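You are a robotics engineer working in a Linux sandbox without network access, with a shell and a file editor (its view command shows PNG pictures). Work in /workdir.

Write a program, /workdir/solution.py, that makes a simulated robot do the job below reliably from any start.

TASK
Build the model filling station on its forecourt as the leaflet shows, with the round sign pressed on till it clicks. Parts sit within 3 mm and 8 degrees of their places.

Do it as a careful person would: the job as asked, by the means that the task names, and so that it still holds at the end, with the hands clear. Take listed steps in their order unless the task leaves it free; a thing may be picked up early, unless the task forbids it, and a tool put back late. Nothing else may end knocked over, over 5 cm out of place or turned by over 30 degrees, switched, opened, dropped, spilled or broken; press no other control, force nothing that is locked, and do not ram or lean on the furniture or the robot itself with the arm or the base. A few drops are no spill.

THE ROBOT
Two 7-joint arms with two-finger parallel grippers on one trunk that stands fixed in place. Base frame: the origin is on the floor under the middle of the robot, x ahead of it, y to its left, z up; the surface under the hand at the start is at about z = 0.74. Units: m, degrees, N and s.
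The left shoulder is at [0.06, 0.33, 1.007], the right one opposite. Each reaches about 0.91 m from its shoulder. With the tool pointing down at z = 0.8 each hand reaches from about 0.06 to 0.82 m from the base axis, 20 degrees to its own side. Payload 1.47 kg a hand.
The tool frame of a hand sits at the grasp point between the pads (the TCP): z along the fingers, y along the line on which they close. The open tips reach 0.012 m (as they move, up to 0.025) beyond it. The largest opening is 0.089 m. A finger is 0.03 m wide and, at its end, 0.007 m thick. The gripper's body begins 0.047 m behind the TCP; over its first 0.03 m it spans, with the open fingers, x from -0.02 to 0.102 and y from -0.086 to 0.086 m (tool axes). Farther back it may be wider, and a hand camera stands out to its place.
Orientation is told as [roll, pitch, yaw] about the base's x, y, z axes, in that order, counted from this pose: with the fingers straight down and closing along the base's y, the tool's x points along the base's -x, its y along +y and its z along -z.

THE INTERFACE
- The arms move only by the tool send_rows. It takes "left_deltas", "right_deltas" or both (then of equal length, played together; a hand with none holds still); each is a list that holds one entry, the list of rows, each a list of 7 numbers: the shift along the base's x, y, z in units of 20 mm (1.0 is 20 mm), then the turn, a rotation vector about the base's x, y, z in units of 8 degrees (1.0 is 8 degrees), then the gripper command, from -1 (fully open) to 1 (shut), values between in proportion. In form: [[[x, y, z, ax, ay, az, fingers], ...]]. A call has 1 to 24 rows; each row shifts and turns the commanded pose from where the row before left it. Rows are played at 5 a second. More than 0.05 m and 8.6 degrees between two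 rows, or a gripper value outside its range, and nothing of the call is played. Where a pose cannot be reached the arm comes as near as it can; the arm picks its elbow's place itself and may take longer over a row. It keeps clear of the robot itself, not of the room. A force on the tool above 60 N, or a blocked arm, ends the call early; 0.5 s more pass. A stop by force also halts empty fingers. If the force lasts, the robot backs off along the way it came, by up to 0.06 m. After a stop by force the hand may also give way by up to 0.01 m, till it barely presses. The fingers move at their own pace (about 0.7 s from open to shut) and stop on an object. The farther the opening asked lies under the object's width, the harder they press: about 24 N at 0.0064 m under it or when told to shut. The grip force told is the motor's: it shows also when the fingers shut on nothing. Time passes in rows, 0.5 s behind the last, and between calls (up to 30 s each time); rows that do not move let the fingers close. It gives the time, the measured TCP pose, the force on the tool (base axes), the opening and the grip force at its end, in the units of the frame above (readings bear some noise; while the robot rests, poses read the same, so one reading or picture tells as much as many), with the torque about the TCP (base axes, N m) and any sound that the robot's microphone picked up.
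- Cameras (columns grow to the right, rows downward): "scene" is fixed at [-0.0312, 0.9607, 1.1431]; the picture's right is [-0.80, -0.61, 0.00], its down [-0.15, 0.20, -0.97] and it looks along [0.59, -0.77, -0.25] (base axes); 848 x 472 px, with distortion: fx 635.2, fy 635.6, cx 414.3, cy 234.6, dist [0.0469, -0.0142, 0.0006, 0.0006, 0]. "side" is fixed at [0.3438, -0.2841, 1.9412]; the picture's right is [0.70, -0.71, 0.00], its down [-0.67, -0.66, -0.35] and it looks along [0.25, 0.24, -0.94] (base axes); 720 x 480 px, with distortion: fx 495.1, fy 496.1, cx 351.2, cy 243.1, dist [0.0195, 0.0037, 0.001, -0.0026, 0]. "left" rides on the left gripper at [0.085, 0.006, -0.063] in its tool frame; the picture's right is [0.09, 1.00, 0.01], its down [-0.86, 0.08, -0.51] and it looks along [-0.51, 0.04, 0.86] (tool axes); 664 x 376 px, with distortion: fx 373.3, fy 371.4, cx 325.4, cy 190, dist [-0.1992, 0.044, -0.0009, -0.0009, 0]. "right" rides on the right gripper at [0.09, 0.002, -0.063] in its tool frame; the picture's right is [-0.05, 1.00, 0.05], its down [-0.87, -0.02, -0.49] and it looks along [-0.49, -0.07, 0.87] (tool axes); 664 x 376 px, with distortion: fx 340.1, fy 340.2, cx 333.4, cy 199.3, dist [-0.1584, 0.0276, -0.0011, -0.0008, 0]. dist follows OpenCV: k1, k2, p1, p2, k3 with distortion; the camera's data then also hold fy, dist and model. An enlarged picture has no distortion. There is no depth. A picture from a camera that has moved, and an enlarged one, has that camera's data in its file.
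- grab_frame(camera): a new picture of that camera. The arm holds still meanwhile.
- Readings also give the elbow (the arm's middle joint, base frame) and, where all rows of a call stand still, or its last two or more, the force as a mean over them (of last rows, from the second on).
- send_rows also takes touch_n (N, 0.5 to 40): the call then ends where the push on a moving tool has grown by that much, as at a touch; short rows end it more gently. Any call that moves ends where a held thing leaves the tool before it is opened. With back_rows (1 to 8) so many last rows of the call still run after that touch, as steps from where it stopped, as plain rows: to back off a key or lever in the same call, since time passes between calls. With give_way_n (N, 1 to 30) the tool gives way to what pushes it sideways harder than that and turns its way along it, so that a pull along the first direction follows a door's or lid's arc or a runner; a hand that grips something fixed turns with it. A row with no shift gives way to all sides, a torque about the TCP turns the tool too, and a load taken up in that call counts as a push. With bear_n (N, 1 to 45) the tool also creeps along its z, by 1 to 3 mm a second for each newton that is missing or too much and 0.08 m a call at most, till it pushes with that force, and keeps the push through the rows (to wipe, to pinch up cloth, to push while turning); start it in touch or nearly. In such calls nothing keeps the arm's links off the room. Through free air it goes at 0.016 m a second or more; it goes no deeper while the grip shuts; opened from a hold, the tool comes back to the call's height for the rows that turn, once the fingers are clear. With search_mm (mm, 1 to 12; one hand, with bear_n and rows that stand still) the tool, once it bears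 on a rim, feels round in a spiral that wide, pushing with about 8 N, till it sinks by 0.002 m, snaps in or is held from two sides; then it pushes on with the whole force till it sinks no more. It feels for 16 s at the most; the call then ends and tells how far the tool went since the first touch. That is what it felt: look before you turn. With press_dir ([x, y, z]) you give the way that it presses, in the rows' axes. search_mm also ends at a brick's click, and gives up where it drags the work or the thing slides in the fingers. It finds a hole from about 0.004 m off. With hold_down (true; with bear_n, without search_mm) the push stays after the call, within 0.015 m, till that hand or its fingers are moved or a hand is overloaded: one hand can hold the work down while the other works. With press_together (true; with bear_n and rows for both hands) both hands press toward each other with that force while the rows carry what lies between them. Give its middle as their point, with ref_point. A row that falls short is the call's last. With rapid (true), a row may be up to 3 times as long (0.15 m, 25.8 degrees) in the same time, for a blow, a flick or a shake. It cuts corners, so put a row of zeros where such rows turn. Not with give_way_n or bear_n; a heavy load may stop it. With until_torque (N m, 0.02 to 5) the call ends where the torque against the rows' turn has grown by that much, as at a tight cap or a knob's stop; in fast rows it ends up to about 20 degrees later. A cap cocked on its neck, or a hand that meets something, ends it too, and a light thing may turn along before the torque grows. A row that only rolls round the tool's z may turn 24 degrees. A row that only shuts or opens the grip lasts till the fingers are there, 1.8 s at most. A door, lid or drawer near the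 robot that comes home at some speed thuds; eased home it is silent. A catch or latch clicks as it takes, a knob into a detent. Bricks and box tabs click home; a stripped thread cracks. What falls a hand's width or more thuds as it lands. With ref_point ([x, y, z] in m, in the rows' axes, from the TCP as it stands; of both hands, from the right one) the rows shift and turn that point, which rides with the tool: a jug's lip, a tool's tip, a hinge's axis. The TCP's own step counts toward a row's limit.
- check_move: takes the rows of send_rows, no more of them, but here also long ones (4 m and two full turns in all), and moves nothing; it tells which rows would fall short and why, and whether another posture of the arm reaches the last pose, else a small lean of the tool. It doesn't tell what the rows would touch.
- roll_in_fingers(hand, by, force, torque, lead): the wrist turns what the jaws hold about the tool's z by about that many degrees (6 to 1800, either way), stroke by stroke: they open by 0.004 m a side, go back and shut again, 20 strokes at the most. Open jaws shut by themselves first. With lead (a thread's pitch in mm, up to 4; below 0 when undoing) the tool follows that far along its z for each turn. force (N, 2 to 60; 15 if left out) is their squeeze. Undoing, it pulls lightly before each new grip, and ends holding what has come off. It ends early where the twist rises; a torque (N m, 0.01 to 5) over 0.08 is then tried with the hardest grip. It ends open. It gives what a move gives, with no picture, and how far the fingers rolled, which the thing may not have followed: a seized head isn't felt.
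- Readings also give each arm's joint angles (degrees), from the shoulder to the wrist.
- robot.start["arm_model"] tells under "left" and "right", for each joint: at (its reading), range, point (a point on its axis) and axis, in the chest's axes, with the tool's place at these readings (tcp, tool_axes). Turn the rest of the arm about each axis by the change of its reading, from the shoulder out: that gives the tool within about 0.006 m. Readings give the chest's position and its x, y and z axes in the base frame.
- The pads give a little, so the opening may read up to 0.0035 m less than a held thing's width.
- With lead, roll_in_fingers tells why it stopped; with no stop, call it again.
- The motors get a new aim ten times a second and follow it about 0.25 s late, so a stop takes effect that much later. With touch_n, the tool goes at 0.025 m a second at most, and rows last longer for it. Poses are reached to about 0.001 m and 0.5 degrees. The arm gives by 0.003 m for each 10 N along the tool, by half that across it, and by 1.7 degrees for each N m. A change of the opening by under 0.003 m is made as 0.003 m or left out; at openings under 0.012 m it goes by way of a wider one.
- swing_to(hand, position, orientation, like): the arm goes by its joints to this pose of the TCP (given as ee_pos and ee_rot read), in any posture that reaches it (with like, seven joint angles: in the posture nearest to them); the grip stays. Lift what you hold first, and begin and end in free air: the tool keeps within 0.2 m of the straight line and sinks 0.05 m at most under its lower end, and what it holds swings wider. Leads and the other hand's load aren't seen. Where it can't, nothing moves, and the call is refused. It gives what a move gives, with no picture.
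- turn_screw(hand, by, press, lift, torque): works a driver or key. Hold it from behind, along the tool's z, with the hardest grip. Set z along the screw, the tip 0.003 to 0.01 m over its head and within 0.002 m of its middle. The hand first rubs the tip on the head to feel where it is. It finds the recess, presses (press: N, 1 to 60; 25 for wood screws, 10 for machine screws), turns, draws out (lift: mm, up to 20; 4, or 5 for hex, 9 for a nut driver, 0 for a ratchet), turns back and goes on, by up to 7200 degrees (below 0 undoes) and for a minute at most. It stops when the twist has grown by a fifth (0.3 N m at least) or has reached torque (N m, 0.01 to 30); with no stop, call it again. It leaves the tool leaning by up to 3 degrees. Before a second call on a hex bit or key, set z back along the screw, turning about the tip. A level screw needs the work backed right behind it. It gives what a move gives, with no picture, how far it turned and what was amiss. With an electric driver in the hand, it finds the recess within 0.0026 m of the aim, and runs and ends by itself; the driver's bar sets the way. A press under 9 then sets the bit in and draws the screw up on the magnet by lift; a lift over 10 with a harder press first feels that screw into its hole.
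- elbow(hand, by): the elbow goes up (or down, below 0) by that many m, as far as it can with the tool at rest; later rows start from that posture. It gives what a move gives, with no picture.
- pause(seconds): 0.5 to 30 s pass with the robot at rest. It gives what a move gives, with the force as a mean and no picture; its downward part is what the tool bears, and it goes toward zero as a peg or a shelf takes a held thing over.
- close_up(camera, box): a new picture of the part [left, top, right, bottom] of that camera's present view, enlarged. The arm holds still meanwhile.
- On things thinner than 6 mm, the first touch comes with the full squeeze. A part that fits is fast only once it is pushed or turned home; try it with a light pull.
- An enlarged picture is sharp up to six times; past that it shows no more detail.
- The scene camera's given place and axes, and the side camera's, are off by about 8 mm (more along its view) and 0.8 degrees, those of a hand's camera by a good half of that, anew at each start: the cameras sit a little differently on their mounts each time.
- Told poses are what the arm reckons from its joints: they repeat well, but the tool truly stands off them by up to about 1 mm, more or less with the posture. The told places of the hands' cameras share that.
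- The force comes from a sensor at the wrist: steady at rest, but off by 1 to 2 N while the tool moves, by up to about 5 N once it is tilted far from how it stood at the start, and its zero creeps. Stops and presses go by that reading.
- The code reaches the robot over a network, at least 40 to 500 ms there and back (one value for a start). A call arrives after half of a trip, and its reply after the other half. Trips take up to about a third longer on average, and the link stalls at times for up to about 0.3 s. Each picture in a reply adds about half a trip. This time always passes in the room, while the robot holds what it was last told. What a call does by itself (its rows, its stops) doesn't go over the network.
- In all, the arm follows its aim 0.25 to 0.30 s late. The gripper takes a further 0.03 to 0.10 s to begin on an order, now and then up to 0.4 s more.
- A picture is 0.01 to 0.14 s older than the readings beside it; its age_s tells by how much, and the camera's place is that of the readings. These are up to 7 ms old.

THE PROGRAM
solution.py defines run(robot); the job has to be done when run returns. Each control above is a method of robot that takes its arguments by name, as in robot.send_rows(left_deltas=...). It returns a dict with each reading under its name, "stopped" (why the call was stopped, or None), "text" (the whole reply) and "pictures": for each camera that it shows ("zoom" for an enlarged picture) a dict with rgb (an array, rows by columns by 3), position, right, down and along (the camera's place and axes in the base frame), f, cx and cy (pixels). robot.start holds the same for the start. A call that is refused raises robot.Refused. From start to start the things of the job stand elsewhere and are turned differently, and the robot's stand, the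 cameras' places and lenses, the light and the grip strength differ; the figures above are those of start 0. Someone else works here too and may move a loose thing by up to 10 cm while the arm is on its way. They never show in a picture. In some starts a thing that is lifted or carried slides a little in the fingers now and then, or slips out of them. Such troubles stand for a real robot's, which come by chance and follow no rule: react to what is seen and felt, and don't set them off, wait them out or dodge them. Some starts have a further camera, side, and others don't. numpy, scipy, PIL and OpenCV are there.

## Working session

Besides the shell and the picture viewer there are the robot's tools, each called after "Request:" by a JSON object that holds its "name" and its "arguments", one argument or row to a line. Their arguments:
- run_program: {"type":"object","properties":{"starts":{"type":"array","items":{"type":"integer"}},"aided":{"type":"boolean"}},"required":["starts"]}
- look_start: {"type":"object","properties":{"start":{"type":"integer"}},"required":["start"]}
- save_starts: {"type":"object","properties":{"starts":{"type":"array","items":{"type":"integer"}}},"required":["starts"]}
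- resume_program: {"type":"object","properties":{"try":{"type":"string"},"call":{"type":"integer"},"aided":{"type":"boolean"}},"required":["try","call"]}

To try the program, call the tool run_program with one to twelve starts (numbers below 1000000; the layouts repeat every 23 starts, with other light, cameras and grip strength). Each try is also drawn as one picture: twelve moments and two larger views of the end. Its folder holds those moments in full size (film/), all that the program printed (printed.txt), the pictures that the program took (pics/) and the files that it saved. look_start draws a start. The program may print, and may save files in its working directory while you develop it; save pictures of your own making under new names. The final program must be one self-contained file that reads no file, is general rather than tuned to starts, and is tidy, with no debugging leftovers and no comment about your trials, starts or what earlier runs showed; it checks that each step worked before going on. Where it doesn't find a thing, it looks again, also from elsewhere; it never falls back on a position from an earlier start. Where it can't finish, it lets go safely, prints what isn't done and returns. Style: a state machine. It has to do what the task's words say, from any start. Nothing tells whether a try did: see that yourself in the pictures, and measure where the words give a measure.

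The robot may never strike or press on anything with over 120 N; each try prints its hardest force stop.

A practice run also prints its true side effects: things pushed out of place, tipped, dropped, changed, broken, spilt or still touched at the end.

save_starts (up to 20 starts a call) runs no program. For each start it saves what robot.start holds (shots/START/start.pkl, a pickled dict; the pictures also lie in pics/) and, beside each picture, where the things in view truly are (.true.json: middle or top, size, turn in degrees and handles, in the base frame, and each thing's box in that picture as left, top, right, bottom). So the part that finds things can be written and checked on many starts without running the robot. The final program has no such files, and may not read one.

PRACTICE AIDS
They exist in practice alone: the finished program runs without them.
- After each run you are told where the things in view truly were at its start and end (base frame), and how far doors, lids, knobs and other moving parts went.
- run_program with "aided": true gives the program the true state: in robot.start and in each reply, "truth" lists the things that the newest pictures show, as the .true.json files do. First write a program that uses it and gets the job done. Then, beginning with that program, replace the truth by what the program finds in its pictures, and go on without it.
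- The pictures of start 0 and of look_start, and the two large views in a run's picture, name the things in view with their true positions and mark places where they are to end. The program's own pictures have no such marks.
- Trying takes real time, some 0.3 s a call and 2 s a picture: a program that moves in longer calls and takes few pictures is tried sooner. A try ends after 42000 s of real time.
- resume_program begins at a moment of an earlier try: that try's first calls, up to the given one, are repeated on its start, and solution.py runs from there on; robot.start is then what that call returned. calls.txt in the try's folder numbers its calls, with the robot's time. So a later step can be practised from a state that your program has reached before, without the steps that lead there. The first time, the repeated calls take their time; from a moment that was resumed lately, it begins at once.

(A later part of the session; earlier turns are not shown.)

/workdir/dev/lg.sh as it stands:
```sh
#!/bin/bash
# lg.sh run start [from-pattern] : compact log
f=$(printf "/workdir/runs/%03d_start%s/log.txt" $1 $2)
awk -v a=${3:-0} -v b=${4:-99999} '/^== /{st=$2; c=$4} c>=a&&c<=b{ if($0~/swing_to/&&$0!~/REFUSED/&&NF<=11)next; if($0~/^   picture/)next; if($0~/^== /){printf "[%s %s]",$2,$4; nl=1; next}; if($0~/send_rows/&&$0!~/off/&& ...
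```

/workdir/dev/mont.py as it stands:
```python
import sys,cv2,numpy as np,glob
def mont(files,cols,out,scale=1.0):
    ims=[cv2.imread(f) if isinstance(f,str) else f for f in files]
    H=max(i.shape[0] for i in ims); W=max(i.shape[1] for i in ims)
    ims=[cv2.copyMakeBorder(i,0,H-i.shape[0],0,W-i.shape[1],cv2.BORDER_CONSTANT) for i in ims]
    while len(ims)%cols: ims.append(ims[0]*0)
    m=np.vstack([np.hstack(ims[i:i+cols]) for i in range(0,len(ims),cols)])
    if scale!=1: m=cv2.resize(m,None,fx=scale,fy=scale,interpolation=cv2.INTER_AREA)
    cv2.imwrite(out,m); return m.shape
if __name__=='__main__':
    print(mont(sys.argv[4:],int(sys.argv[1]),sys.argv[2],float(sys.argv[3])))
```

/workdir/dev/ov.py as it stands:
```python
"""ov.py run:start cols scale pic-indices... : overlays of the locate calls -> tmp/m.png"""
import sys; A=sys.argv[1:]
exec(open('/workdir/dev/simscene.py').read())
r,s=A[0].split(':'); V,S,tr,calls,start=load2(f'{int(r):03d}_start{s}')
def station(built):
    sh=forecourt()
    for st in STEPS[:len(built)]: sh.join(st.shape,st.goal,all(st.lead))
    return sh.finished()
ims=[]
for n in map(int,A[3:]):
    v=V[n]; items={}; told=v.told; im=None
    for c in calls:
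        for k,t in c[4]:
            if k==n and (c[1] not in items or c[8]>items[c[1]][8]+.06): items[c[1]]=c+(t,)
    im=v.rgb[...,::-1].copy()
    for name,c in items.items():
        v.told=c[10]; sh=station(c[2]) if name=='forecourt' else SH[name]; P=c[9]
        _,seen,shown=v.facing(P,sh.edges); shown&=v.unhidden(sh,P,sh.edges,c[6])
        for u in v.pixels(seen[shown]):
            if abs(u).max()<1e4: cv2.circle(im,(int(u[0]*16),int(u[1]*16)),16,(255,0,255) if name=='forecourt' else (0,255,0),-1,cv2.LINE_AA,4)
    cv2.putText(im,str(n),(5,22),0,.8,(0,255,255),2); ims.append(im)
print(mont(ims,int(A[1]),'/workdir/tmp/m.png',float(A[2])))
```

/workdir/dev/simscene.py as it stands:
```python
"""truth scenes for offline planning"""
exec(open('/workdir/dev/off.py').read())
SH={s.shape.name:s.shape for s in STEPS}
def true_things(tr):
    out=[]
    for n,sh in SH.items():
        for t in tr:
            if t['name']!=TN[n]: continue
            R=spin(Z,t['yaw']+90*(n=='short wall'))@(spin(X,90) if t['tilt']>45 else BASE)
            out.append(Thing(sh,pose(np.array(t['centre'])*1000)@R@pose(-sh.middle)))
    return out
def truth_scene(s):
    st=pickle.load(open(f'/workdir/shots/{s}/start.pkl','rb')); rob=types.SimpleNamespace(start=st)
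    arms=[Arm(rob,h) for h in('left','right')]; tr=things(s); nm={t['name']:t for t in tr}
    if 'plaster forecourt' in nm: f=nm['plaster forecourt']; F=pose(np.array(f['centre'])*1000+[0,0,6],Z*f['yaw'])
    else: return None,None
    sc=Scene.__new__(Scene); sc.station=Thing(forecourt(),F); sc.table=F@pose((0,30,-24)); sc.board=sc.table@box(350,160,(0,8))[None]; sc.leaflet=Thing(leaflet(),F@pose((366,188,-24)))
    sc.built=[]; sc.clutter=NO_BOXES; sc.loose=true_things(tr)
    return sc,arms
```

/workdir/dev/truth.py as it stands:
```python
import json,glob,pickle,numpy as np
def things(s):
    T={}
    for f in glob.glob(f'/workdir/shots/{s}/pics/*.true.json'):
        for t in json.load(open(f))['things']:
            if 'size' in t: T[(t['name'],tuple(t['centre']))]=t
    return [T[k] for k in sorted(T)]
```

```bash
cd /workdir && bash dev/lg.sh 35 61 325 500 | grep -v swing_to | cut -c1-190 | head -230
```

```text
[take 325] #327 r 16 {touch_n: 4} F [0.3,0.0,0.4] w 24.0  
[bring 331][aim 333] locate forecourt [78] 0.80 [-0.0,-0.2,0.2] [0.0,-0.0,-0.1]
 locate forecourt [79] 0.96 [0.3,1.1,1.0] [0.0,-0.1,0.3]
 locate green pump [78,79] 0.24 [0.9,-0.4,-1.2] [-0.7,-1.6,0.3]
 locate green pump [78,79] 0.25 [0.9,-0.5,-1.2] [-0.7,-1.7,0.3]
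 locate green pump [78,79] 0.09 [2.1,-0.5,4.0] [-0.0,-25.3,0.2]
 locate green pump [78,79] 0.04 [0.3,0.4,3.9] [0.0,-0.0,0.2]
 locate green pump [78,79] 0.35 [4.2,-0.5,0.4] [-0.9,34.0,-0.5]
 locate green pump [78,79] 0.35 [4.2,-0.5,0.4] [-0.8,19.1,-0.3]
 locate green pump [78,79] 0.37 [4.2,-0.5,0.2] [-0.8,4.2,-0.0]
 locate green pump [78,79] 0.36 [4.2,-0.5,0.3] [-0.8,-10.9,0.2]
 locate green pump [78,79] 0.33 [0.5,-0.4,-1.3] [-0.7,-15.6,0.6]
 locate green pump [78,79] 0.30 [-2.0,-0.4,-1.4] [-0.6,-24.7,0.4]
 locate green pump [78,79] 0.17 [-13.4,-0.4,-1.1] [-0.2,1.3,0.2]
 locate green pump [78,79] 0.10 [-16.1,-0.1,10.7] [0.1,0.1,-0.0]
 locate green pump [78,79] 0.16 [-16.9,-0.4,1.4] [-0.2,-0.6,0.2]
 reconcile [-0.0,0.0,0.0] [0.0,-0.0,-0.0] [0.0,-0.0,-0.0] [-0.1,0.0,-0.0]
[bring 337][aim 340] locate forecourt [80] 0.84 [-0.1,-0.1,0.3] [0.0,-0.0,-0.0]
 locate forecourt [81] 0.77 [-1.2,0.3,-1.2] [0.1,0.3,0.2]
 locate green pump [80,81] 0.27 [-0.3,-0.2,-1.3] [-0.1,1.9,0.0]
 locate green pump [80,81] 0.27 [-0.3,-0.2,-1.4] [-0.1,2.1,0.0]
 locate green pump [80,81] 0.11 [-0.3,0.2,2.5] [-0.5,-19.8,0.7]
 locate green pump [80,81] 0.10 [6.5,0.2,14.4] [-0.2,-9.0,-0.3]
 locate green pump [80,81] 0.28 [1.7,-0.2,-1.3] [-0.2,42.7,-0.2]
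 locate green pump [80,81] 0.27 [-0.0,-0.2,-1.1] [-0.2,31.1,-0.1]
 locate green pump [80,81] 0.29 [0.4,-0.2,-1.2] [-0.2,15.3,-0.0]
 locate green pump [80,81] 0.27 [-0.4,-0.2,-1.3] [-0.1,2.3,0.0]
 locate green pump [80,81] 0.33 [-0.6,-0.2,-1.3] [-0.1,-12.3,0.0]
 locate green pump [80,81] 0.27 [-0.2,-0.2,-1.4] [-0.1,-27.9,0.1]
 locate green pump [80,81] 0.25 [-4.5,-0.2,-0.8] [-0.1,-31.3,0.2]
 locate green pump [80,81] 0.10 [-2.7,-0.3,2.5] [0.0,-5.8,-0.1]
 locate green pump [80,81] 0.11 [-3.1,-0.4,2.3] [0.2,-21.6,-0.2]
 reconcile [-0.0,-0.0,0.0] [0.0,-0.0,-0.0] [0.0,-0.0,0.0] [-0.0,-0.0,0.0]
[lean_in 344] #345 r 5  off [5.3,-6.2,11.0] [3.6,4.1,-0.1] F [0.1,0.3,0.2] w 13.9  
 #346 r 7 {touch_n: 2.5} off [-0.5,1.8,10.4] [4.1,3.8,-0.1] F [-0.0,0.3,0.1] w 13.9  
 #347 r 1  off [-0.3,1.8,10.3] [4.1,3.8,-0.1] F [-0.0,0.3,0.0] w 13.9  
 #348 r 1  off [-2.0,1.3,10.4] [4.1,3.8,-0.1] F [-0.0,0.4,-0.1] w 13.9  
 #349 r 1  off [-1.9,1.3,10.4] [4.1,3.8,-0.1] F [-0.0,0.5,-0.2] w 13.9  
 #350 r 1  off [-0.5,1.7,10.4] [4.1,3.8,-0.1] F [-0.2,0.7,0.1] w 13.9  
 #351 r 8 {touch_n: 2} off [-0.5,1.7,8.8] [4.1,3.8,-0.1] F [-0.3,0.5,0.4] w 13.9 stopped in row 7 (right hand): the force on the tool changed by as much as was asked; the comm
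 #352 r 13 {bear_n: 3,give_way_n: 2} off [0.3,0.0,3.8] [4.3,3.8,-0.1] F [0.7,2.6,2.8] w 13.9  
 #353 r 13 {bear_n: 3,give_way_n: 2} off [0.2,-0.1,3.8] [4.3,3.9,-0.1] F [-0.7,2.9,2.2] w 13.9  
 #354 r 13 {bear_n: 3,give_way_n: 2} off [0.3,-0.2,3.8] [4.3,4.1,0.0] F [-1.7,1.5,2.8] w 13.9  
[missed 354] #355 r 7  off [1.7,-0.5,22.5] [4.2,3.9,-0.0] F [0.2,0.3,-0.2] w 13.9  
 #356 r 4  off [10.2,-9.6,24.0] [4.2,3.9,-0.0] F [-0.2,0.4,0.1] w 13.9  
[retry 356][aim 356] locate forecourt [82] 0.84 [-0.3,-0.1,-0.2] [0.0,-0.0,0.1]
 locate forecourt [83] 0.79 [-1.2,0.3,-1.5] [0.1,0.4,0.2]
 locate green pump [82,83] 0.22 [-0.4,0.1,-0.5] [-0.2,2.1,-0.1]
 locate green pump [82,83] 0.22 [-0.6,0.1,-0.5] [-0.2,2.6,-0.1]
 locate green pump [82,83] 0.08 [9.8,0.2,3.7] [0.0,-14.3,-0.3]
 locate green pump [82,83] 0.08 [5.4,0.4,8.9] [0.1,0.6,-0.6]
 locate green pump [82,83] 0.22 [-0.3,0.1,-0.5] [-0.2,47.0,-0.2]
 locate green pump [82,83] 0.25 [-0.2,0.1,-0.5] [-0.2,31.6,-0.2]
 locate green pump [82,83] 0.24 [-0.2,0.1,-0.5] [-0.2,16.8,-0.1]
 locate green pump [82,83] 0.22 [-0.3,0.1,-0.5] [-0.2,2.0,-0.1]
 locate green pump [82,83] 0.21 [-0.4,0.1,-0.5] [-0.2,-12.7,-0.1]
 locate green pump [82,83] 0.22 [-0.5,0.1,-0.5] [-0.2,-27.4,-0.0]
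 locate green pump [82,83] 0.09 [1.4,1.2,0.8] [0.1,6.2,0.2]
 locate green pump [82,83] 0.12 [-2.1,-0.1,2.4] [0.5,-8.4,-0.5]
 locate green pump [82,83] 0.08 [-4.5,-0.3,-1.5] [0.3,3.2,-0.6]
 reconcile [-0.0,0.0,-0.0] [0.0,0.0,-0.0] [-0.0,0.0,0.1] [-0.0,0.0,-0.0]
[lean_in 359] #360 r 4  off [6.2,-5.9,10.9] [3.9,4.2,-0.0] F [0.3,0.4,0.2] w 13.9  
 #361 r 8 {touch_n: 2.5} off [-1.9,1.2,10.5] [3.9,4.2,0.1] F [0.1,0.1,0.1] w 13.9  
 #362 r 1  off [-2.1,2.8,10.6] [3.9,4.2,-0.0] F [-0.1,0.4,-0.1] w 13.9  
 #363 r 1  off [-1.8,1.4,10.8] [3.9,4.2,0.1] F [0.1,0.3,0.0] w 13.9  
 #364 r 1  off [-2.5,1.7,10.3] [3.9,4.2,0.1] F [0.2,0.4,0.1] w 13.9  
 #365 r 1  off [-1.2,2.2,10.4] [3.9,4.2,-0.0] F [0.2,0.4,0.1] w 13.9  
 #366 r 8 {touch_n: 2} off [-1.3,2.4,9.3] [3.9,4.2,0.1] F [-0.0,0.6,0.6] w 13.9 stopped in row 6 (right hand): the force on the tool changed by as much as was asked; the comma
 #367 r 13 {bear_n: 3,give_way_n: 2} off [-0.0,0.3,3.9] [4.1,4.0,0.0] F [-1.9,2.5,1.6] w 13.9  
 #368 r 13 {bear_n: 3,give_way_n: 2} off [-0.0,0.3,3.9] [4.1,4.0,0.0] F [-1.4,1.9,3.2] w 13.9  
 #369 r 13 {bear_n: 3,give_way_n: 2} off [0.1,0.2,3.9] [4.1,4.0,0.0] F [-1.6,1.9,3.1] w 13.9  
[missed 369] #370 r 7  off [-0.0,-0.2,22.6] [4.1,4.0,0.0] F [0.1,0.2,0.2] w 13.9  
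 #371 r 4  off [10.6,-10.4,24.2] [4.1,4.0,-0.1] F [0.2,0.4,0.1] w 13.9  
[retry 371][aim 371] locate forecourt [84] 0.84 [-0.0,-0.1,-0.1] [0.0,-0.0,0.0]
 locate forecourt [85] 0.72 [-0.9,0.3,-1.3] [0.1,0.3,0.2]
 locate green pump [84,85] 0.23 [-0.3,0.1,0.4] [-0.0,0.7,-0.0]
 locate green pump [84,85] 0.23 [-0.1,0.1,0.3] [-0.0,0.2,-0.1]
 locate green pump [84,85] 0.11 [10.4,-0.2,-4.9] [-0.0,-19.7,0.3]
 locate green pump [84,85] 0.07 [3.6,0.4,16.4] [0.2,-11.3,-0.4]
 locate green pump [84,85] 0.27 [0.6,0.1,1.3] [0.2,42.1,0.2]
 locate green pump [84,85] 0.25 [0.2,0.1,0.3] [-0.0,29.3,-0.0]
 locate green pump [84,85] 0.27 [0.4,0.1,0.3] [-0.0,14.0,0.0]
 locate green pump [84,85] 0.22 [-0.5,0.1,0.4] [-0.0,1.0,-0.0]
 locate green pump [84,85] 0.20 [-0.6,0.1,0.5] [0.0,-13.7,0.0]
 locate green pump [84,85] 0.23 [-0.3,0.1,0.4] [-0.1,-29.2,-0.0]
 locate green pump [84,85] 0.08 [-1.8,-0.1,2.8] [0.4,0.5,-0.5]
 locate green pump [84,85] 0.07 [-0.4,-0.1,-3.5] [-0.2,4.5,0.2]
 locate green pump [84,85] 0.10 [-15.4,0.5,10.1] [0.2,-10.3,-0.4]
 reconcile [-0.0,-0.0,-0.0] [0.0,-0.0,-0.0] [-0.0,0.0,0.0] [0.0,0.0,-0.0]
[lean_in 374] #375 r 4  off [6.2,-6.1,10.1] [3.9,3.7,-0.1] F [0.4,0.4,0.3] w 13.9  
 #376 r 8 {touch_n: 2.5} off [-2.0,3.4,10.4] [4.1,4.1,-0.1] F [0.3,0.4,0.0] w 13.9  
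 #377 r 1  off [-2.4,2.2,10.7] [4.1,4.1,-0.0] F [0.4,0.5,0.2] w 13.9  
 #378 r 9 {touch_n: 2} off [-2.5,2.4,9.1] [4.1,4.1,-0.0] F [0.2,0.7,0.8] w 13.9 stopped in row 6 (right hand): the force on the tool changed by as much as was asked; the comma
 #379 r 13 {bear_n: 3,give_way_n: 2} off [-0.1,0.3,4.1] [4.4,4.2,-0.1] F [-1.2,3.9,1.2] w 13.9  
 #380 r 13 {bear_n: 3,give_way_n: 2} off [-0.1,0.2,3.9] [4.3,4.2,-0.1] F [-0.8,2.2,3.4] w 13.9  
 #381 r 13 {bear_n: 3,give_way_n: 2} off [0.0,0.2,3.9] [4.3,4.2,-0.1] F [-0.9,2.2,3.4] w 13.9  
[missed 381] #382 r 7  off [0.9,-0.5,22.3] [4.3,4.2,-0.1] F [0.2,0.5,-0.1] w 13.9  
 #383 r 4  off [9.6,-10.2,24.1] [3.6,4.0,0.5] F [0.5,0.7,0.0] w 13.9  
[retry 383][bring 383] #389 r 8 {touch_n: 6} F [0.4,-0.2,0.5] w 13.9  
[aim 389] locate green pump [86,87] 0.41 [-0.2,0.1,2.1] [0.1,0.4,-0.3]
 locate green pump [86,87] 0.37 [-1.1,0.2,4.2] [-0.0,5.0,-0.3]
 locate green pump [86,87] 0.15 [7.5,-0.0,2.3] [0.0,21.7,-0.4]
 locate green pump [86,87] 0.15 [7.5,0.0,2.3] [0.0,6.7,-0.4]
 locate green pump [86,87] 0.15 [7.5,-0.0,2.3] [0.0,-8.2,-0.5]
 locate green pump [86,87] 0.37 [-0.8,0.2,3.5] [-0.1,33.4,-0.6]
 locate green pump [86,87] 0.40 [-0.7,0.0,1.3] [0.1,15.2,-0.3]
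 locate green pump [86,87] 0.40 [-0.8,0.0,1.1] [0.1,0.2,-0.3]
 locate green pump [86,87] 0.37 [-1.2,0.2,4.3] [0.0,-9.8,-0.4]
 locate green pump [86,87] 0.38 [-1.7,0.2,4.7] [0.2,-22.9,-0.4]
 locate green pump [86,87] 0.13 [-5.9,-0.0,-2.4] [-0.5,-19.5,0.0]
 locate green pump [86,87] 0.10 [-9.2,0.3,4.8] [-0.4,19.9,0.6]
 locate green pump [86,87] 0.11 [-9.3,0.3,4.8] [-0.4,1.3,0.5]
 reconcile [0.0,0.0,0.7] [-0.1,1.6,-0.2]
[lower 393] #394 r 8 {touch_n: 4} off [-0.1,-0.8,3.0] [-0.0,-0.3,0.1] F [0.5,-0.7,0.2] w 13.9  
 #395 r 1  off [0.0,-0.7,3.0] [-0.0,-0.4,0.1] F [0.3,-0.4,0.4] w 13.9  
 #396 r 1  off [0.3,1.0,2.9] [-0.0,-0.4,0.1] F [0.1,-0.5,0.0] w 13.9  
 #397 r 1  off [-0.4,-0.3,2.6] [-0.0,-0.4,0.1] F [0.2,-0.3,0.1] w 13.9  
 #398 r 1  off [-0.4,-0.3,3.3] [-0.0,-0.4,0.1] F [0.3,-0.4,0.1] w 13.9  
[seat 398] #399 r 16 {touch_n: 3.5} off [-0.0,-0.4,-0.7] [-0.0,-0.4,0.1] F [0.5,-0.4,0.3] w 13.9 stopped in row 7 (right hand): the force on the tool changed by as much as was asked; th
[let_go 399] #400 r 1  off [-0.1,-0.3,-0.8] [-0.0,-0.4,0.1] F [0.4,-0.3,0.1] w 24.0  
[choose 401] review 1s missing [] 
 PLAN green pump right w14.0 tilt 0/0 [-0.0,0.0,49.0] [180.0,0.0,0.0] 
[approach 409] locate green pump [91] 0.50 [-0.5,-0.0,-0.0] [-0.1,0.0,-0.1]
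[take 412] #414 r 16 {touch_n: 4} F [0.4,-0.4,0.3] w 24.0  
[bring 416] #419 r 4 {touch_n: 6} F [0.1,-0.2,-0.2] w 13.9  
[aim 419] locate forecourt [92] 0.86 [-0.2,-0.5,0.4] [0.0,-0.0,0.0]
 locate forecourt [93] 0.83 [-1.1,-0.2,-0.9] [0.0,0.3,0.3]
 locate green pump [92,93] 0.13 [-1.2,0.4,-0.1] [0.6,-0.8,-0.3]
 locate green pump [92,93] 0.13 [-1.2,0.4,-0.1] [0.6,-0.9,-0.3]
 locate green pump [92,93] 0.08 [6.2,0.4,-2.2] [0.6,13.4,0.7]
 locate green pump [92,93] 0.05 [2.8,0.3,-2.4] [0.4,-9.7,0.3]
 locate green pump [92,93] 0.05 [12.6,0.4,-0.4] [0.3,6.1,0.1]
 locate green pump [92,93] 0.15 [1.5,0.4,-7.0] [0.5,16.4,0.2]
 locate green pump [92,93] 0.13 [-1.2,0.4,-0.1] [0.6,14.1,-0.1]
 locate green pump [92,93] 0.13 [-1.3,0.4,-0.1] [0.6,-0.9,-0.3]
 locate green pump [92,93] 0.13 [-1.3,0.4,-0.1] [0.6,-15.9,-0.4]
 locate green pump [92,93] 0.06 [2.7,0.6,-10.4] [-0.2,14.3,0.1]
 locate green pump [92,93] 0.07 [0.0,0.6,-12.4] [-0.3,-0.0,0.1]
 locate green pump [92,93] 0.12 [-0.9,0.8,15.2] [-0.2,2.6,1.1]
 locate green pump [92,93] 0.11 [-0.8,0.8,15.2] [-0.2,-12.5,1.1]
!! Trouble(the green pump is not to be seen in the hand)
[recover 423] #424 r 1  off [9.3,-10.0,23.7] [4.0,4.0,-0.3] F [-0.0,0.2,-0.1] w 13.9  
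[retry 424][aim 424] locate forecourt [94] 0.88 [-0.0,-0.0,0.2] [0.0,-0.0,0.0]
 locate forecourt [95] 0.82 [-0.8,0.2,-1.2] [0.0,0.3,0.2]
 locate green pump [94,95] 0.14 [-1.1,0.1,-0.5] [0.6,-1.2,-0.2]
 locate green pump [94,95] 0.14 [-1.1,0.1,-0.5] [0.6,-1.2,-0.2]
 locate green pump [94,95] 0.11 [0.7,-0.1,3.2] [-0.0,-22.7,0.3]
 locate green pump [94,95] 0.07 [10.3,0.2,-2.7] [0.5,7.5,0.3]
 locate green pump [94,95] 0.04 [-2.5,-0.1,-18.3] [0.1,5.3,-0.5]
 locate green pump [94,95] 0.14 [-1.1,0.1,-0.5] [0.7,28.8,0.1]
 locate green pump [94,95] 0.14 [-1.1,0.1,-0.5] [0.6,13.8,-0.1]
 locate green pump [94,95] 0.14 [-1.1,0.1,-0.5] [0.6,-1.2,-0.2]
 locate green pump [94,95] 0.12 [-0.4,0.2,1.9] [0.4,-7.8,-0.2]
 locate green pump [94,95] 0.14 [13.8,0.5,-2.5] [-0.8,6.2,-0.2]
 locate green pump [94,95] 0.15 [11.3,0.6,1.7] [-0.6,-8.4,0.4]
 locate green pump [94,95] 0.11 [-0.5,0.5,14.8] [-0.2,2.3,1.1]
 locate green pump [94,95] 0.11 [-16.2,0.1,8.4] [0.2,-2.3,0.8]
!! Trouble(the green pump is not to be seen in the hand)
[recover 427] #428 r 1  off [9.3,-9.9,23.6] [4.0,4.0,-0.3] F [0.1,0.3,0.0] w 13.9  
[retry 428][aim 428] locate forecourt [96] 0.86 [-0.1,-0.1,0.1] [0.0,-0.0,-0.0]
 locate forecourt [97] 0.83 [-0.8,0.2,-1.4] [0.0,0.3,0.2]
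 locate green pump [96,97] 0.16 [-1.0,0.2,-0.6] [0.7,-1.1,-0.2]
 locate green pump [96,97] 0.16 [-1.1,0.2,-0.6] [0.7,-1.2,-0.2]
 locate green pump [96,97] 0.11 [15.0,0.4,10.0] [0.4,-2.0,0.7]
 locate green pump [96,97] 0.09 [18.9,0.3,7.2] [0.4,-4.7,0.1]
 locate green pump [96,97] 0.09 [14.1,0.3,8.5] [0.4,-28.2,0.4]
 locate green pump [96,97] 0.11 [3.2,0.2,10.8] [0.6,5.5,0.6]
 locate green pump [96,97] 0.16 [-1.1,0.2,-0.6] [0.7,13.8,0.0]
 locate green pump [96,97] 0.16 [-1.0,0.2,-0.6] [0.7,-1.2,-0.2]
 locate green pump [96,97] 0.13 [-0.4,0.2,1.9] [0.2,-7.5,-0.2]
 locate green pump [96,97] 0.16 [12.3,0.5,-4.0] [-0.7,6.5,-0.3]
 locate green pump [96,97] 0.07 [1.8,0.2,-13.8] [-0.3,6.1,-0.0]
 locate green pump [96,97] 0.09 [-15.2,0.2,0.5] [-0.2,-1.0,0.7]
 locate green pump [96,97] 0.12 [-16.2,0.2,8.5] [0.2,-2.0,0.8]
!! Trouble(the green pump is not to be seen in the hand)
[recover 431] #432 r 1  off [9.2,-9.8,23.5] [4.0,4.0,-0.3] F [0.1,0.2,0.0] w 13.9  
[retry 432][bring 432] #438 r 4 {touch_n: 6} F [0.3,-0.1,0.0] w 13.9  
[aim 438] #442 l 13 {touch_n: 6} F [1.2,0.8,-1.2] w 67.2  
 locate green pump [98,99] 0.46 [-1.7,0.2,-1.2] [1.0,0.9,-0.2]
 locate green pump [98,99] 0.45 [-3.7,0.1,-1.1] [0.9,5.8,-0.1]
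 reconcile [-0.1,-0.0,0.1] [0.1,-0.0,0.1]
[lower 443] #444 r 10 {touch_n: 4} off [-0.4,-0.7,2.7] [0.1,-0.2,0.4] F [0.4,-0.2,-0.1] w 13.9  
 #445 r 1  off [0.3,0.4,3.1] [0.1,-0.2,0.5] F [0.4,-0.1,0.0] w 13.9  
 #446 r 1  off [0.2,0.2,3.0] [0.1,-0.2,0.5] F [0.5,-0.3,0.0] w 13.9  
[seat 446] #447 r 16 {touch_n: 3.5} off [0.2,-0.4,1.4] [0.1,-0.2,0.4] F [0.4,-0.5,0.4] w 13.9 stopped in row 6 (right hand): the force on the tool changed by as much as was asked; the c
[let_go 447] #448 r 1  off [0.2,-0.3,1.3] [0.1,-0.2,0.4] F [0.4,-0.3,0.3] w 24.0  
[choose 449] review 1s missing [] 
 PLAN green pump right w14.0 tilt 1/0 [-0.0,0.0,49.0] [180.0,0.0,0.0] 
[approach 459] locate green pump [103] 0.39 [0.0,-0.3,0.0] [0.1,0.0,1.8]
[take 463] #465 r 16 {touch_n: 4} F [0.3,-0.1,-0.1] w 24.0  
[bring 471][aim 473] locate forecourt [104] 0.85 [-0.2,-0.2,-0.1] [0.0,-0.0,-0.0]
 locate forecourt [105] 0.82 [-0.2,0.9,-1.5] [-0.0,0.3,0.2]
 locate green pump [104,105] 0.13 [-0.3,0.4,0.3] [0.7,-1.5,-0.0]
 locate green pump [104,105] 0.13 [-0.3,0.4,0.3] [0.7,-1.6,-0.0]
 locate green pump [104,105] 0.11 [2.3,0.6,7.8] [0.1,-12.1,0.6]
 locate green pump [104,105] 0.07 [3.7,-0.1,1.2] [0.0,-1.1,-0.4]
 locate green pump [104,105] 0.06 [-3.9,0.3,-16.1] [0.4,4.9,-0.2]
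 locate green pump [104,105] 0.07 [13.6,0.5,-0.1] [0.4,-9.1,0.4]
 locate green pump [104,105] 0.13 [-0.3,0.4,0.3] [0.7,13.4,0.2]
 locate green pump [104,105] 0.13 [-0.3,0.4,0.3] [0.7,-1.6,-0.0]
 locate green pump [104,105] 0.13 [-1.7,0.4,1.4] [0.4,-2.2,-0.0]
 locate green pump [104,105] 0.12 [-10.8,0.3,-6.1] [0.5,-9.6,-0.3]
 locate green pump [104,105] 0.14 [-9.6,0.4,-5.9] [0.5,-20.8,-0.5]
 locate green pump [104,105] 0.03 [1.4,0.2,-13.5] [-0.4,1.6,0.3]
 locate green pump [104,105] 0.06 [2.5,0.6,8.4] [0.1,2.0,0.3]
!! Trouble(the green pump is not to be seen in the hand)
[recover 476] #477 r 1  off [9.6,-10.1,24.8] [4.0,4.1,0.3] F [0.1,0.2,-0.1] w 13.9  
[retry 477][aim 477] locate forecourt [106] 0.84 [0.0,0.1,-0.0] [0.0,-0.0,-0.0]
 locate forecourt [107] 0.82 [0.0,1.0,-1.4] [-0.0,0.3,0.2]
 locate green pump [106,107] 0.11 [-0.9,0.1,1.2] [0.2,-0.9,-0.1]
 locate green pump [106,107] 0.11 [-0.3,0.3,0.5] [0.6,-1.4,-0.1]
 locate green pump [106,107] 0.14 [1.6,0.5,5.4] [0.2,-24.7,0.3]
 locate green pump [106,107] 0.09 [6.8,-0.1,0.7] [0.0,4.1,-0.1]
 locate green pump [106,107] 0.02 [10.1,0.3,-10.4] [0.4,23.9,0.3]
 locate green pump [106,107] 0.11 [-1.2,0.0,1.5] [0.1,29.2,-0.0]
 locate green pump [106,107] 0.11 [-0.3,0.2,0.5] [0.5,13.6,0.0]
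 locate green pump [106,107] 0.11 [-0.3,0.3,0.5] [0.7,-1.4,-0.0]
 locate green pump [106,107] 0.10 [1.5,0.4,1.4] [0.4,-10.1,0.0]
 locate green pump [106,107] 0.12 [-10.8,0.3,-5.8] [0.6,-9.3,-0.3]
 locate green pump [106,107] 0.13 [-5.2,0.4,-4.7] [0.2,-10.7,-0.0]
 locate green pump [106,107] 0.09 [5.0,0.5,-11.0] [-0.5,-17.6,0.1]
 locate green pump [106,107] 0.05 [-18.4,0.3,3.2] [0.5,8.7,0.5]
!! Trouble(the green pump is not to be seen in the hand)
[recover 480] #481 r 1  off [9.7,-10.2,24.8] [4.0,4.1,0.3] F [-0.0,0.2,0.0] w 13.9  
[retry 481][aim 481] locate forecourt [108] 0.84 [-0.1,-0.0,0.0] [0.0,-0.0,0.0]
 locate forecourt [109] 0.78 [0.0,0.9,-1.4] [-0.0,0.3,0.2]
 locate green pump [108,109] 0.17 [-0.2,0.5,0.5] [0.7,-1.4,-0.2]
 locate green pump [108,109] 0.13 [-0.2,0.4,0.5] [0.6,-1.4,-0.2]
 locate green pump [108,109] 0.07 [6.4,0.2,-0.0] [-0.0,31.5,-0.0]
 locate green pump [108,109] 0.09 [6.9,0.0,0.7] [0.0,4.3,-0.2]
```

```bash
cd /workdir && python3 dev/ov.py 35:61 3 0.55 78 79 80 81 92 93 
```

```text
(415, 1096, 3)
```

```bash
cd /workdir && cat dev/ov.py; cat dev/off.py; python3 dev/ov.py 35:61 2 1.0 80 81 92 93 
```

```text
"""ov.py run:start cols scale pic-indices... : overlays of the locate calls -> tmp/m.png"""
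import sys; A=sys.argv[1:]
exec(open('/workdir/dev/simscene.py').read())
r,s=A[0].split(':'); V,S,tr,calls,start=load2(f'{int(r):03d}_start{s}')
def station(built):
    sh=forecourt()
    for st in STEPS[:len(built)]: sh.join(st.shape,st.goal,all(st.lead))
    return sh.finished()
ims=[]
for n in map(int,A[3:]):
    v=V[n]; items={}; told=v.told; im=None
    for c in calls:
        for k,t in c[4]:
            if k==n and (c[1] not in items or c[8]>items[c[1]][8]+.06): items[c[1]]=c+(t,)
    im=v.rgb[...,::-1].copy()
    for name,c in items.items():
        v.told=c[10]; sh=station(c[2]) if name=='forecourt' else SH[name]; P=c[9]
        _,seen,shown=v.facing(P,sh.edges); shown&=v.unhidden(sh,P,sh.edges,c[6])
        for u in v.pixels(seen[shown]):
            if abs(u).max()<1e4: cv2.circle(im,(int(u[0]*16),int(u[1]*16)),16,(255,0,255) if name=='forecourt' else (0,255,0),-1,cv2.LINE_AA,4)
    cv2.putText(im,str(n),(5,22),0,.8,(0,255,255),2); ims.append(im)
print(mont(ims,int(A[1]),'/workdir/tmp/m.png',float(A[2])))
"""offline helpers"""
import sys,glob,pickle,time,types; sys.path.insert(0,'/workdir/dev')
exec(''.join(open(f).read() for f in sorted(glob.glob('/workdir/src/*.py'))))
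from truth import things
from mont import mont
np.set_printoptions(suppress=True,linewidth=200)
def load(run,gains=None):
    S,tr=pickle.load(open(run+'/shots.pkl','rb'))[:2]
    arms={h:types.SimpleNamespace(correction=np.eye(4),side=h,gains=np.array(gains or [1,1,1.])) for h in('left','right')}; V=[]
    for s in S:
        a=arms[s['side']]; a.tool=s['tool']; a.width=s['width']
        v=View(s,a,s.get('depth',(s['position'][2]*1000-770)/-s['along'][2])); v.tag=s['tag']; v.rgb=s['rgb']; V.append(v)
    return V,tr,arms
def draw(v,items,others=NO_BOXES,k=1):
    im=cv2.resize(v.rgb[...,::-1],None,fx=k,fy=k).copy()
    for sh,P in items:
        _,seen,shown=v.facing(P,sh.edges); shown&=v.unhidden(sh,P,sh.edges,others)
        for u in v.pixels(seen[shown]):
            if abs(u).max()<1e4: cv2.circle(im,(int(((u[0]+.5)*k-.5)*16),int(((u[1]+.5)*k-.5)*16)),12,(0,255,0),-1,cv2.LINE_AA,4)
    return im
def pp(P): return f"{np.round(origin(P),1)} {np.round(Rotation.from_matrix(P[:3,:3]).as_euler('xyz',degrees=True),1)}"
def grid2(x,y,z,p): return np.stack(np.meshgrid(np.arange(*x,p),np.arange(*y,p),[z]),-1).reshape(-1,3).astype(float)
TN={'short wall':'short shop wall','long wall':'long shop wall','shop front':'shop front','roof':'shop roof','red pump':'red fuel pump','green pump':'green fuel pump','column':'canopy column','canopy':'station canopy','pole':'sign pole','sign':'round sign','taxi':'model taxi'}
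def err(sh,P,tr):
    c=carry(P,sh.middle)[0]; T=[t for t in tr if t['name']==TN[sh.name]]
    if not T: return 'notruth'
    t=min(T,key=lambda t:norm(np.array(t['centre'])*1000-c)); yaw=np.degrees(np.arctan2(P[1,0],P[0,0])); per=360/len(sh.twins)
    if sh.name=='sign': per=180
    d=c-np.array(t['centre'])*1000; a=(yaw+90*(sh.name=='short wall')-t['yaw']+per/2)%per-per/2
    return ('ok ' if norm(d)<3.5 and abs(a)<5 else 'BAD')+f"{np.round(d,1)} {a:.0f} t{t['tilt']}"

GAINS={0:[205,187,171],10:[210,197,179],13:[196,192,175],19:[194,182,170],2:[216,193,177],9:[189,181,178]}
GAINS={k:list(np.mean(v)/np.array(v)) for k,v in GAINS.items()}

def load2(run):
    S,tr,calls,start=pickle.load(open(glob.glob('/workdir/runs/'+run)[0]+'/shots.pkl','rb'))
    for s in S:
        if s['rgb'].ndim<3: s['rgb']=cv2.imdecode(s['rgb'],1)
    class L(dict):
        def __missing__(d,i):
            s=S[i]; a=types.SimpleNamespace(offset=s.get('offset',0*Z),correction=s['correction'],side=s['side'],gains=s['gains'],tool=s['tool'],width=s['width'])
            v=d[i]=View(s,a,s['depth']); v.tag=s['tag']; v.n=i; return v
    return L(),S,tr,calls,start
def trueF(tr):
    f=[t for t in tr if t['name']=='plaster forecourt'][0]; return pose(np.array(f['centre'])*1000+[0,0,6],Z*f['yaw'])
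(754, 1328, 3)
```

View /workdir/tmp/m.png

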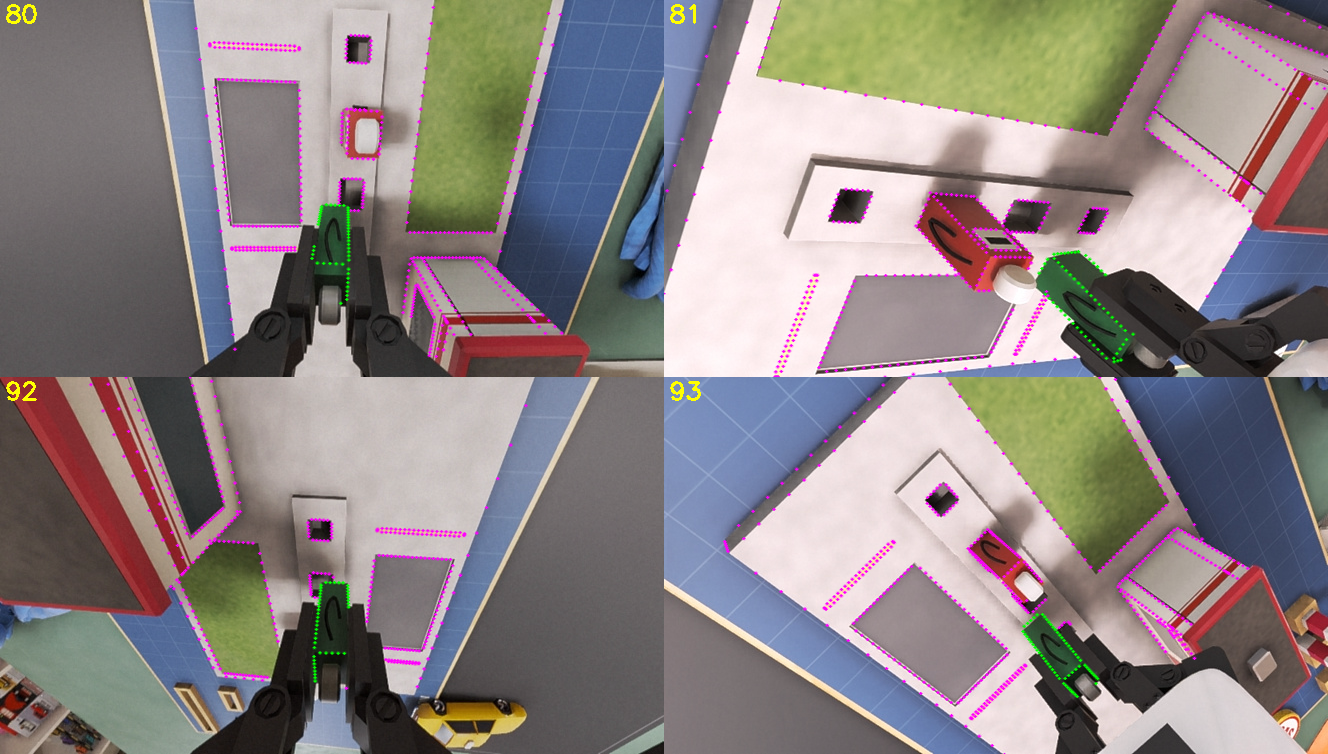

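```bash
cd /workdir && sed -n 1,200p src/b_shapes.py
```

```text
# ---------------------------------------------------------------------------- the kit

# Hue, hue spread, range of saturation, range of brightness.
COLOURS = {
    "white": (0, 999, (-1, 0.26), (0.30, 2)),
    "bright": (0, 999, (-1, 0.26), (0.56, 2)),
    "grey": (0, 999, (-1, 0.36), (0.10, 0.62)),
    "steel": (0, 999, (-1, 0.46), (0.08, 0.66)),
    "dark": (0, 999, (-1, 2), (-1, 0.40)),
    "red": (2, 24, (0.32, 2), (0.12, 2)),
    "yellow": (51, 18, (0.26, 2), (0.22, 2)),
    "green": (144, 34, (0.40, 2), (0.08, 2)),
    "grass": (82, 24, (0.33, 2), (0.20, 2)),
    "blue": (214, 24, (0.22, 2), (0.12, 2)),
    "wood": (33, 15, (0.26, 0.75), (0.25, 2)),
    "table": (135, 55, (0.07, 0.55), (0.10, 2)),
}
CHANNEL = {name: index for index, name in enumerate(COLOURS)}


class Shape:
    """What a thing looks like, what room it takes and where it can be held.

    Its origin is the middle of its foot, with z up as it stands in the finished model.
    """

    def __init__(self, name, period=180, ups=(Z,), usual=1, play=0.5, racked=False):
        self.name = name
        self.ups, self.usual = ups, usual  # the sides that can be uppermost at rest; the first so many often are
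        self.play = play  # how far askew it can sit between the pads
        self.racked = racked  # whether it comes standing in a wooden holder
        self.sample = 0.04  # the share of its marks that a view must show to count half
        self.twins = spin(Z, np.arange(0, 360, period))  # turns that leave it looking the same
        self.solids = NO_BOXES
        self.edges = np.zeros((0, 4, 3))  # point, normal of one face, of the other, direction
        self.spots = np.zeros((0, 2, 3))  # point, normal
        self.channels = np.zeros(0, int)
        self.weights = np.zeros(0)
        self.holds = []  # (pose with y along the line of closing, width)

    def solid(self, piece):
        self.solids = np.concatenate([self.solids, piece[None]])

    def edge(self, a, b, normal, other_normal):
        count = int(np.clip(norm(b - a) / 2.5, 3, 20))
        rest = np.broadcast_to([normal, other_normal, unit(b - a)], (count, 3, 3))
        points = np.linspace(a, b, count + 2)[1:-1, None]
        self.edges = np.concatenate([self.edges, np.concatenate([points, rest], axis=1)])

    def outline(self, points, normal, closed=True):
        points, normal = np.array(points, float), unit(np.array(normal, float))
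        for a, b in list(zip(points, np.roll(points, -1, axis=0)))[:None if closed else -1]:
            self.edge(a, b, normal, normal)

    def dots(self, points, normals, colour, weight=1.0):
        spots = np.stack(np.broadcast_arrays(points, unit(np.array(normals, float))), axis=1)
        self.spots = np.concatenate([self.spots, spots])
        self.channels = np.r_[self.channels, [CHANNEL[colour]] * len(spots)]
        self.weights = np.r_[self.weights, [weight / len(spots)] * len(spots)]

    def patch(self, piece, faces, colour, weight=1.0, outlined=True):
        """Colours these faces of a box, over whatever colour was there."""
        covered = np.abs(carry(inv(piece), self.spots[:, 0])).max(1, initial=0) < 1.01
        covered &= (self.spots[:, 1] @ np.transpose(faces)).max(1, initial=0) > 0.9
        self.spots, self.channels, self.weights = (
            table[~covered] for table in (self.spots, self.channels, self.weights))
        for normal in faces:
            u, v = np.roll(normal, 1), np.roll(normal, 2)
            counts = [int(np.clip(norm(rotate(piece, side)) / 3, 1, 5)) for side in (u, v)]
            grid = [normal + a * u + b * v
                    for a, b in itertools.product(*[np.linspace(-1, 1, 2 * n + 1)[1::2] for n in counts])]
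            self.dots(carry(piece, np.array(grid)), normal, colour, weight)
            if outlined:
                self.outline(carry(piece, normal + np.array([u + v, u - v, -u - v, v - u])), normal)

    def block(self, piece, colour, weight=1.0):
        self.solid(piece)
        self.patch(piece, [X, -X, Y, -Y, Z, -Z], colour, weight, outlined=False)
        for along, a, b in itertools.product((X, Y, Z), (-1, 1), (-1, 1)):
            u, v = a * np.roll(along, 1), b * np.roll(along, 2)
            self.edge(*carry(piece, np.array([u + v - along, u + v + along])), u, v)

    def hold(self, axis, width, *points):
        closing = pose(turn=unit(np.cross(Y, axis)) * np.degrees(np.arccos(axis[1])))
        self.holds += [(pose(point) @ closing, width) for point in points]

    def join(self, other, place, marked=True):
        """Takes in another shape that stands at this place, with or without its marks."""
        def moved(marks):
            return rotate(place, marks) + np.outer(np.arange(marks.shape[1]) == 0, origin(place))

        self.solids = np.concatenate([self.solids, place @ other.solids])
        if marked:
            self.edges = np.concatenate([self.edges, moved(other.edges)])
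            self.spots = np.concatenate([self.spots, moved(other.spots)])
            self.channels = np.r_[self.channels, other.channels]
            self.weights = np.r_[self.weights, 0.1 * other.weights]

    def finished(self):
        """Shuffles the marks, so that the first few of them stand for all."""
        order = np.random.default_rng(0).permutation
        self.edges = self.edges[order(len(self.edges))]
        mixed = order(len(self.spots))
        self.spots, self.channels, self.weights = self.spots[mixed], self.channels[mixed], self.weights[mixed]
        self.corners = corners(self.solids)
        self.middle = (self.corners.min(0) + self.corners.max(0)) / 2
        self.radius = norm(self.corners - self.middle, axis=1).max()
        self.plain = len(set(self.channels)) == 1
        return self

    def core(self, rest):
        """A copy whose first marks are those that a turn about the upright moves least, in this pose."""
        def order(marks):
            downward = rotate(rest, marks[:, 1:3])[..., 2].max(1) < -0.5
            return np.argsort(norm(carry(rest, marks[:, 0])[:, :2], axis=1).clip(14) + 999 * downward, kind="stable")

        core, first = copy.copy(self), order(self.spots)
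        core.spots, core.channels, core.weights = self.spots[first], self.channels[first], self.weights[first]
        core.edges = self.edges[order(self.edges)]
        return core

    def resting(self, up):
        """Its pose on a level surface through the origin, with this direction of it upward."""
        axis = unit(np.cross(up, Z)) if abs(up[2]) < 1 else X
        turned = spin(axis, np.degrees(np.arccos(up[2]))) @ pose(-self.middle)
        return pose(-Z * carry(turned, self.corners)[:, 2].min()) @ turned


def wall(name, half, period=180):
    shape = Shape(name, period, ups=(Z, Y, X, -Z) + (-Y, -X) * (period == 360), racked=True)
    shape.block(box(half, 4, (0, 76)), "white")
    shape.patch(box(half, 4, (62, 67)), [Y, -Y], "red", 1.5)
    shape.patch(box(half, 4, (62, 67)), [X, -X], "red", 0.3, outlined=False)
    shape.hold(Y, 8, (0, 0, 70))
    if half < 40:
        shape.hold(X, 2 * half, (0, 0, 68), (0, 0, 40))
    else:
        shape.hold(Y, 8, (-28, 0, 70), (28, 0, 70), (-49, 0, 50), (49, 0, 50))
        shape.hold(Z, 76, (-30, 0, 38), (0, 0, 38), (30, 0, 38))
    return shape


def short_wall():
    return wall("short wall", 17.6).finished()


def back_wall():
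    shape = wall("long wall", 55)
    shape.patch(box(9.5, 4, (43, 55)), [Y, -Y], "dark", 0.7)
    return shape.finished()


def shop_front():
    shape = wall("shop front", 55, period=360)
    for piece, colour in ((box((-46, 6.5), 4, (24.5, 55.3)), "dark"), (box((20, 42.5), 4, (11.3, 55.3)), "red")):
        shape.patch(piece, [-Y], colour, 0.7)
        shape.patch(pose(-2 * origin(piece) * X) @ piece, [Y], "white", 0.7, outlined=False)
    shape.patch(box(9.5, 4, (43, 55)), [Y], "white", 1.0, outlined=False)
    return shape.finished()


def roof():
    shape = Shape("roof", ups=(Z, -Z, Y))
    shape.block(box(58.6, 28.1, (4.2, 11.3)), "red", 0.5)
    shape.patch(box(55.05, 24.75, (4.2, 12.3)), [Z], "grey")
    shape.dots([(x, y, 12) for x in (-50, -25, 0, 25, 50) for y in (-26.5, 26.5)]
               + [(x, y, 12) for x in (-57, 57) for y in (-15, 0, 15)], Z, "red")
    shape.block(box(8.7, 6.6, (12.3, 18.3)), "white", 0.1)
    shape.solid(box(46.5, 17.3, (0, 4.2)))
    shape.patch(box(46.5, 17.3, (4, 11)), [-Z], "white")
    shape.hold(Y, 57, (0, 0, 8.5), (-28, 0, 8.5), (28, 0, 8.5))
    return shape.finished()


def pump(colour):
    shape = Shape(colour + " pump", ups=(Z, Y, X))
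    shape.block(box(10, 7, (0, 46)), colour)
    shape.patch(box(7.1, 7, (29.3, 42)), [Y, -Y], "white", 0.3)
    shape.solid(box(6.5, 4.5, (46, 59)))
    shape.patch(box(5, 4, (49, 58.5)), [Y, -Y, Z], "white", 0.5, outlined=False)
    shape.hold(Y, 14, (0, 0, 40))
    shape.hold(X, 20, (0, 0, 40))
    return shape.finished()


def column():
    shape = Shape("column", period=90, ups=(Z, Y), racked=True)
    shape.block(box(6, 6, (0, 96)), "white")
    shape.patch(box(6, 6, (15, 33)), [X, -X, Y, -Y], "red", 0.7)
    shape.block(box(3.5, 3.5, (96, 100.5)), "white", 0.1)
    for axis in (X, Y):
        shape.hold(axis, 12, (0, 0, 90), (0, 0, 74), (0, 0, 56))
    return shape.finished()


def canopy():
    shape = Shape("canopy", ups=(Z, -Z, Y))
    shape.block(box(78, 27, (0, 12)), "white")
```

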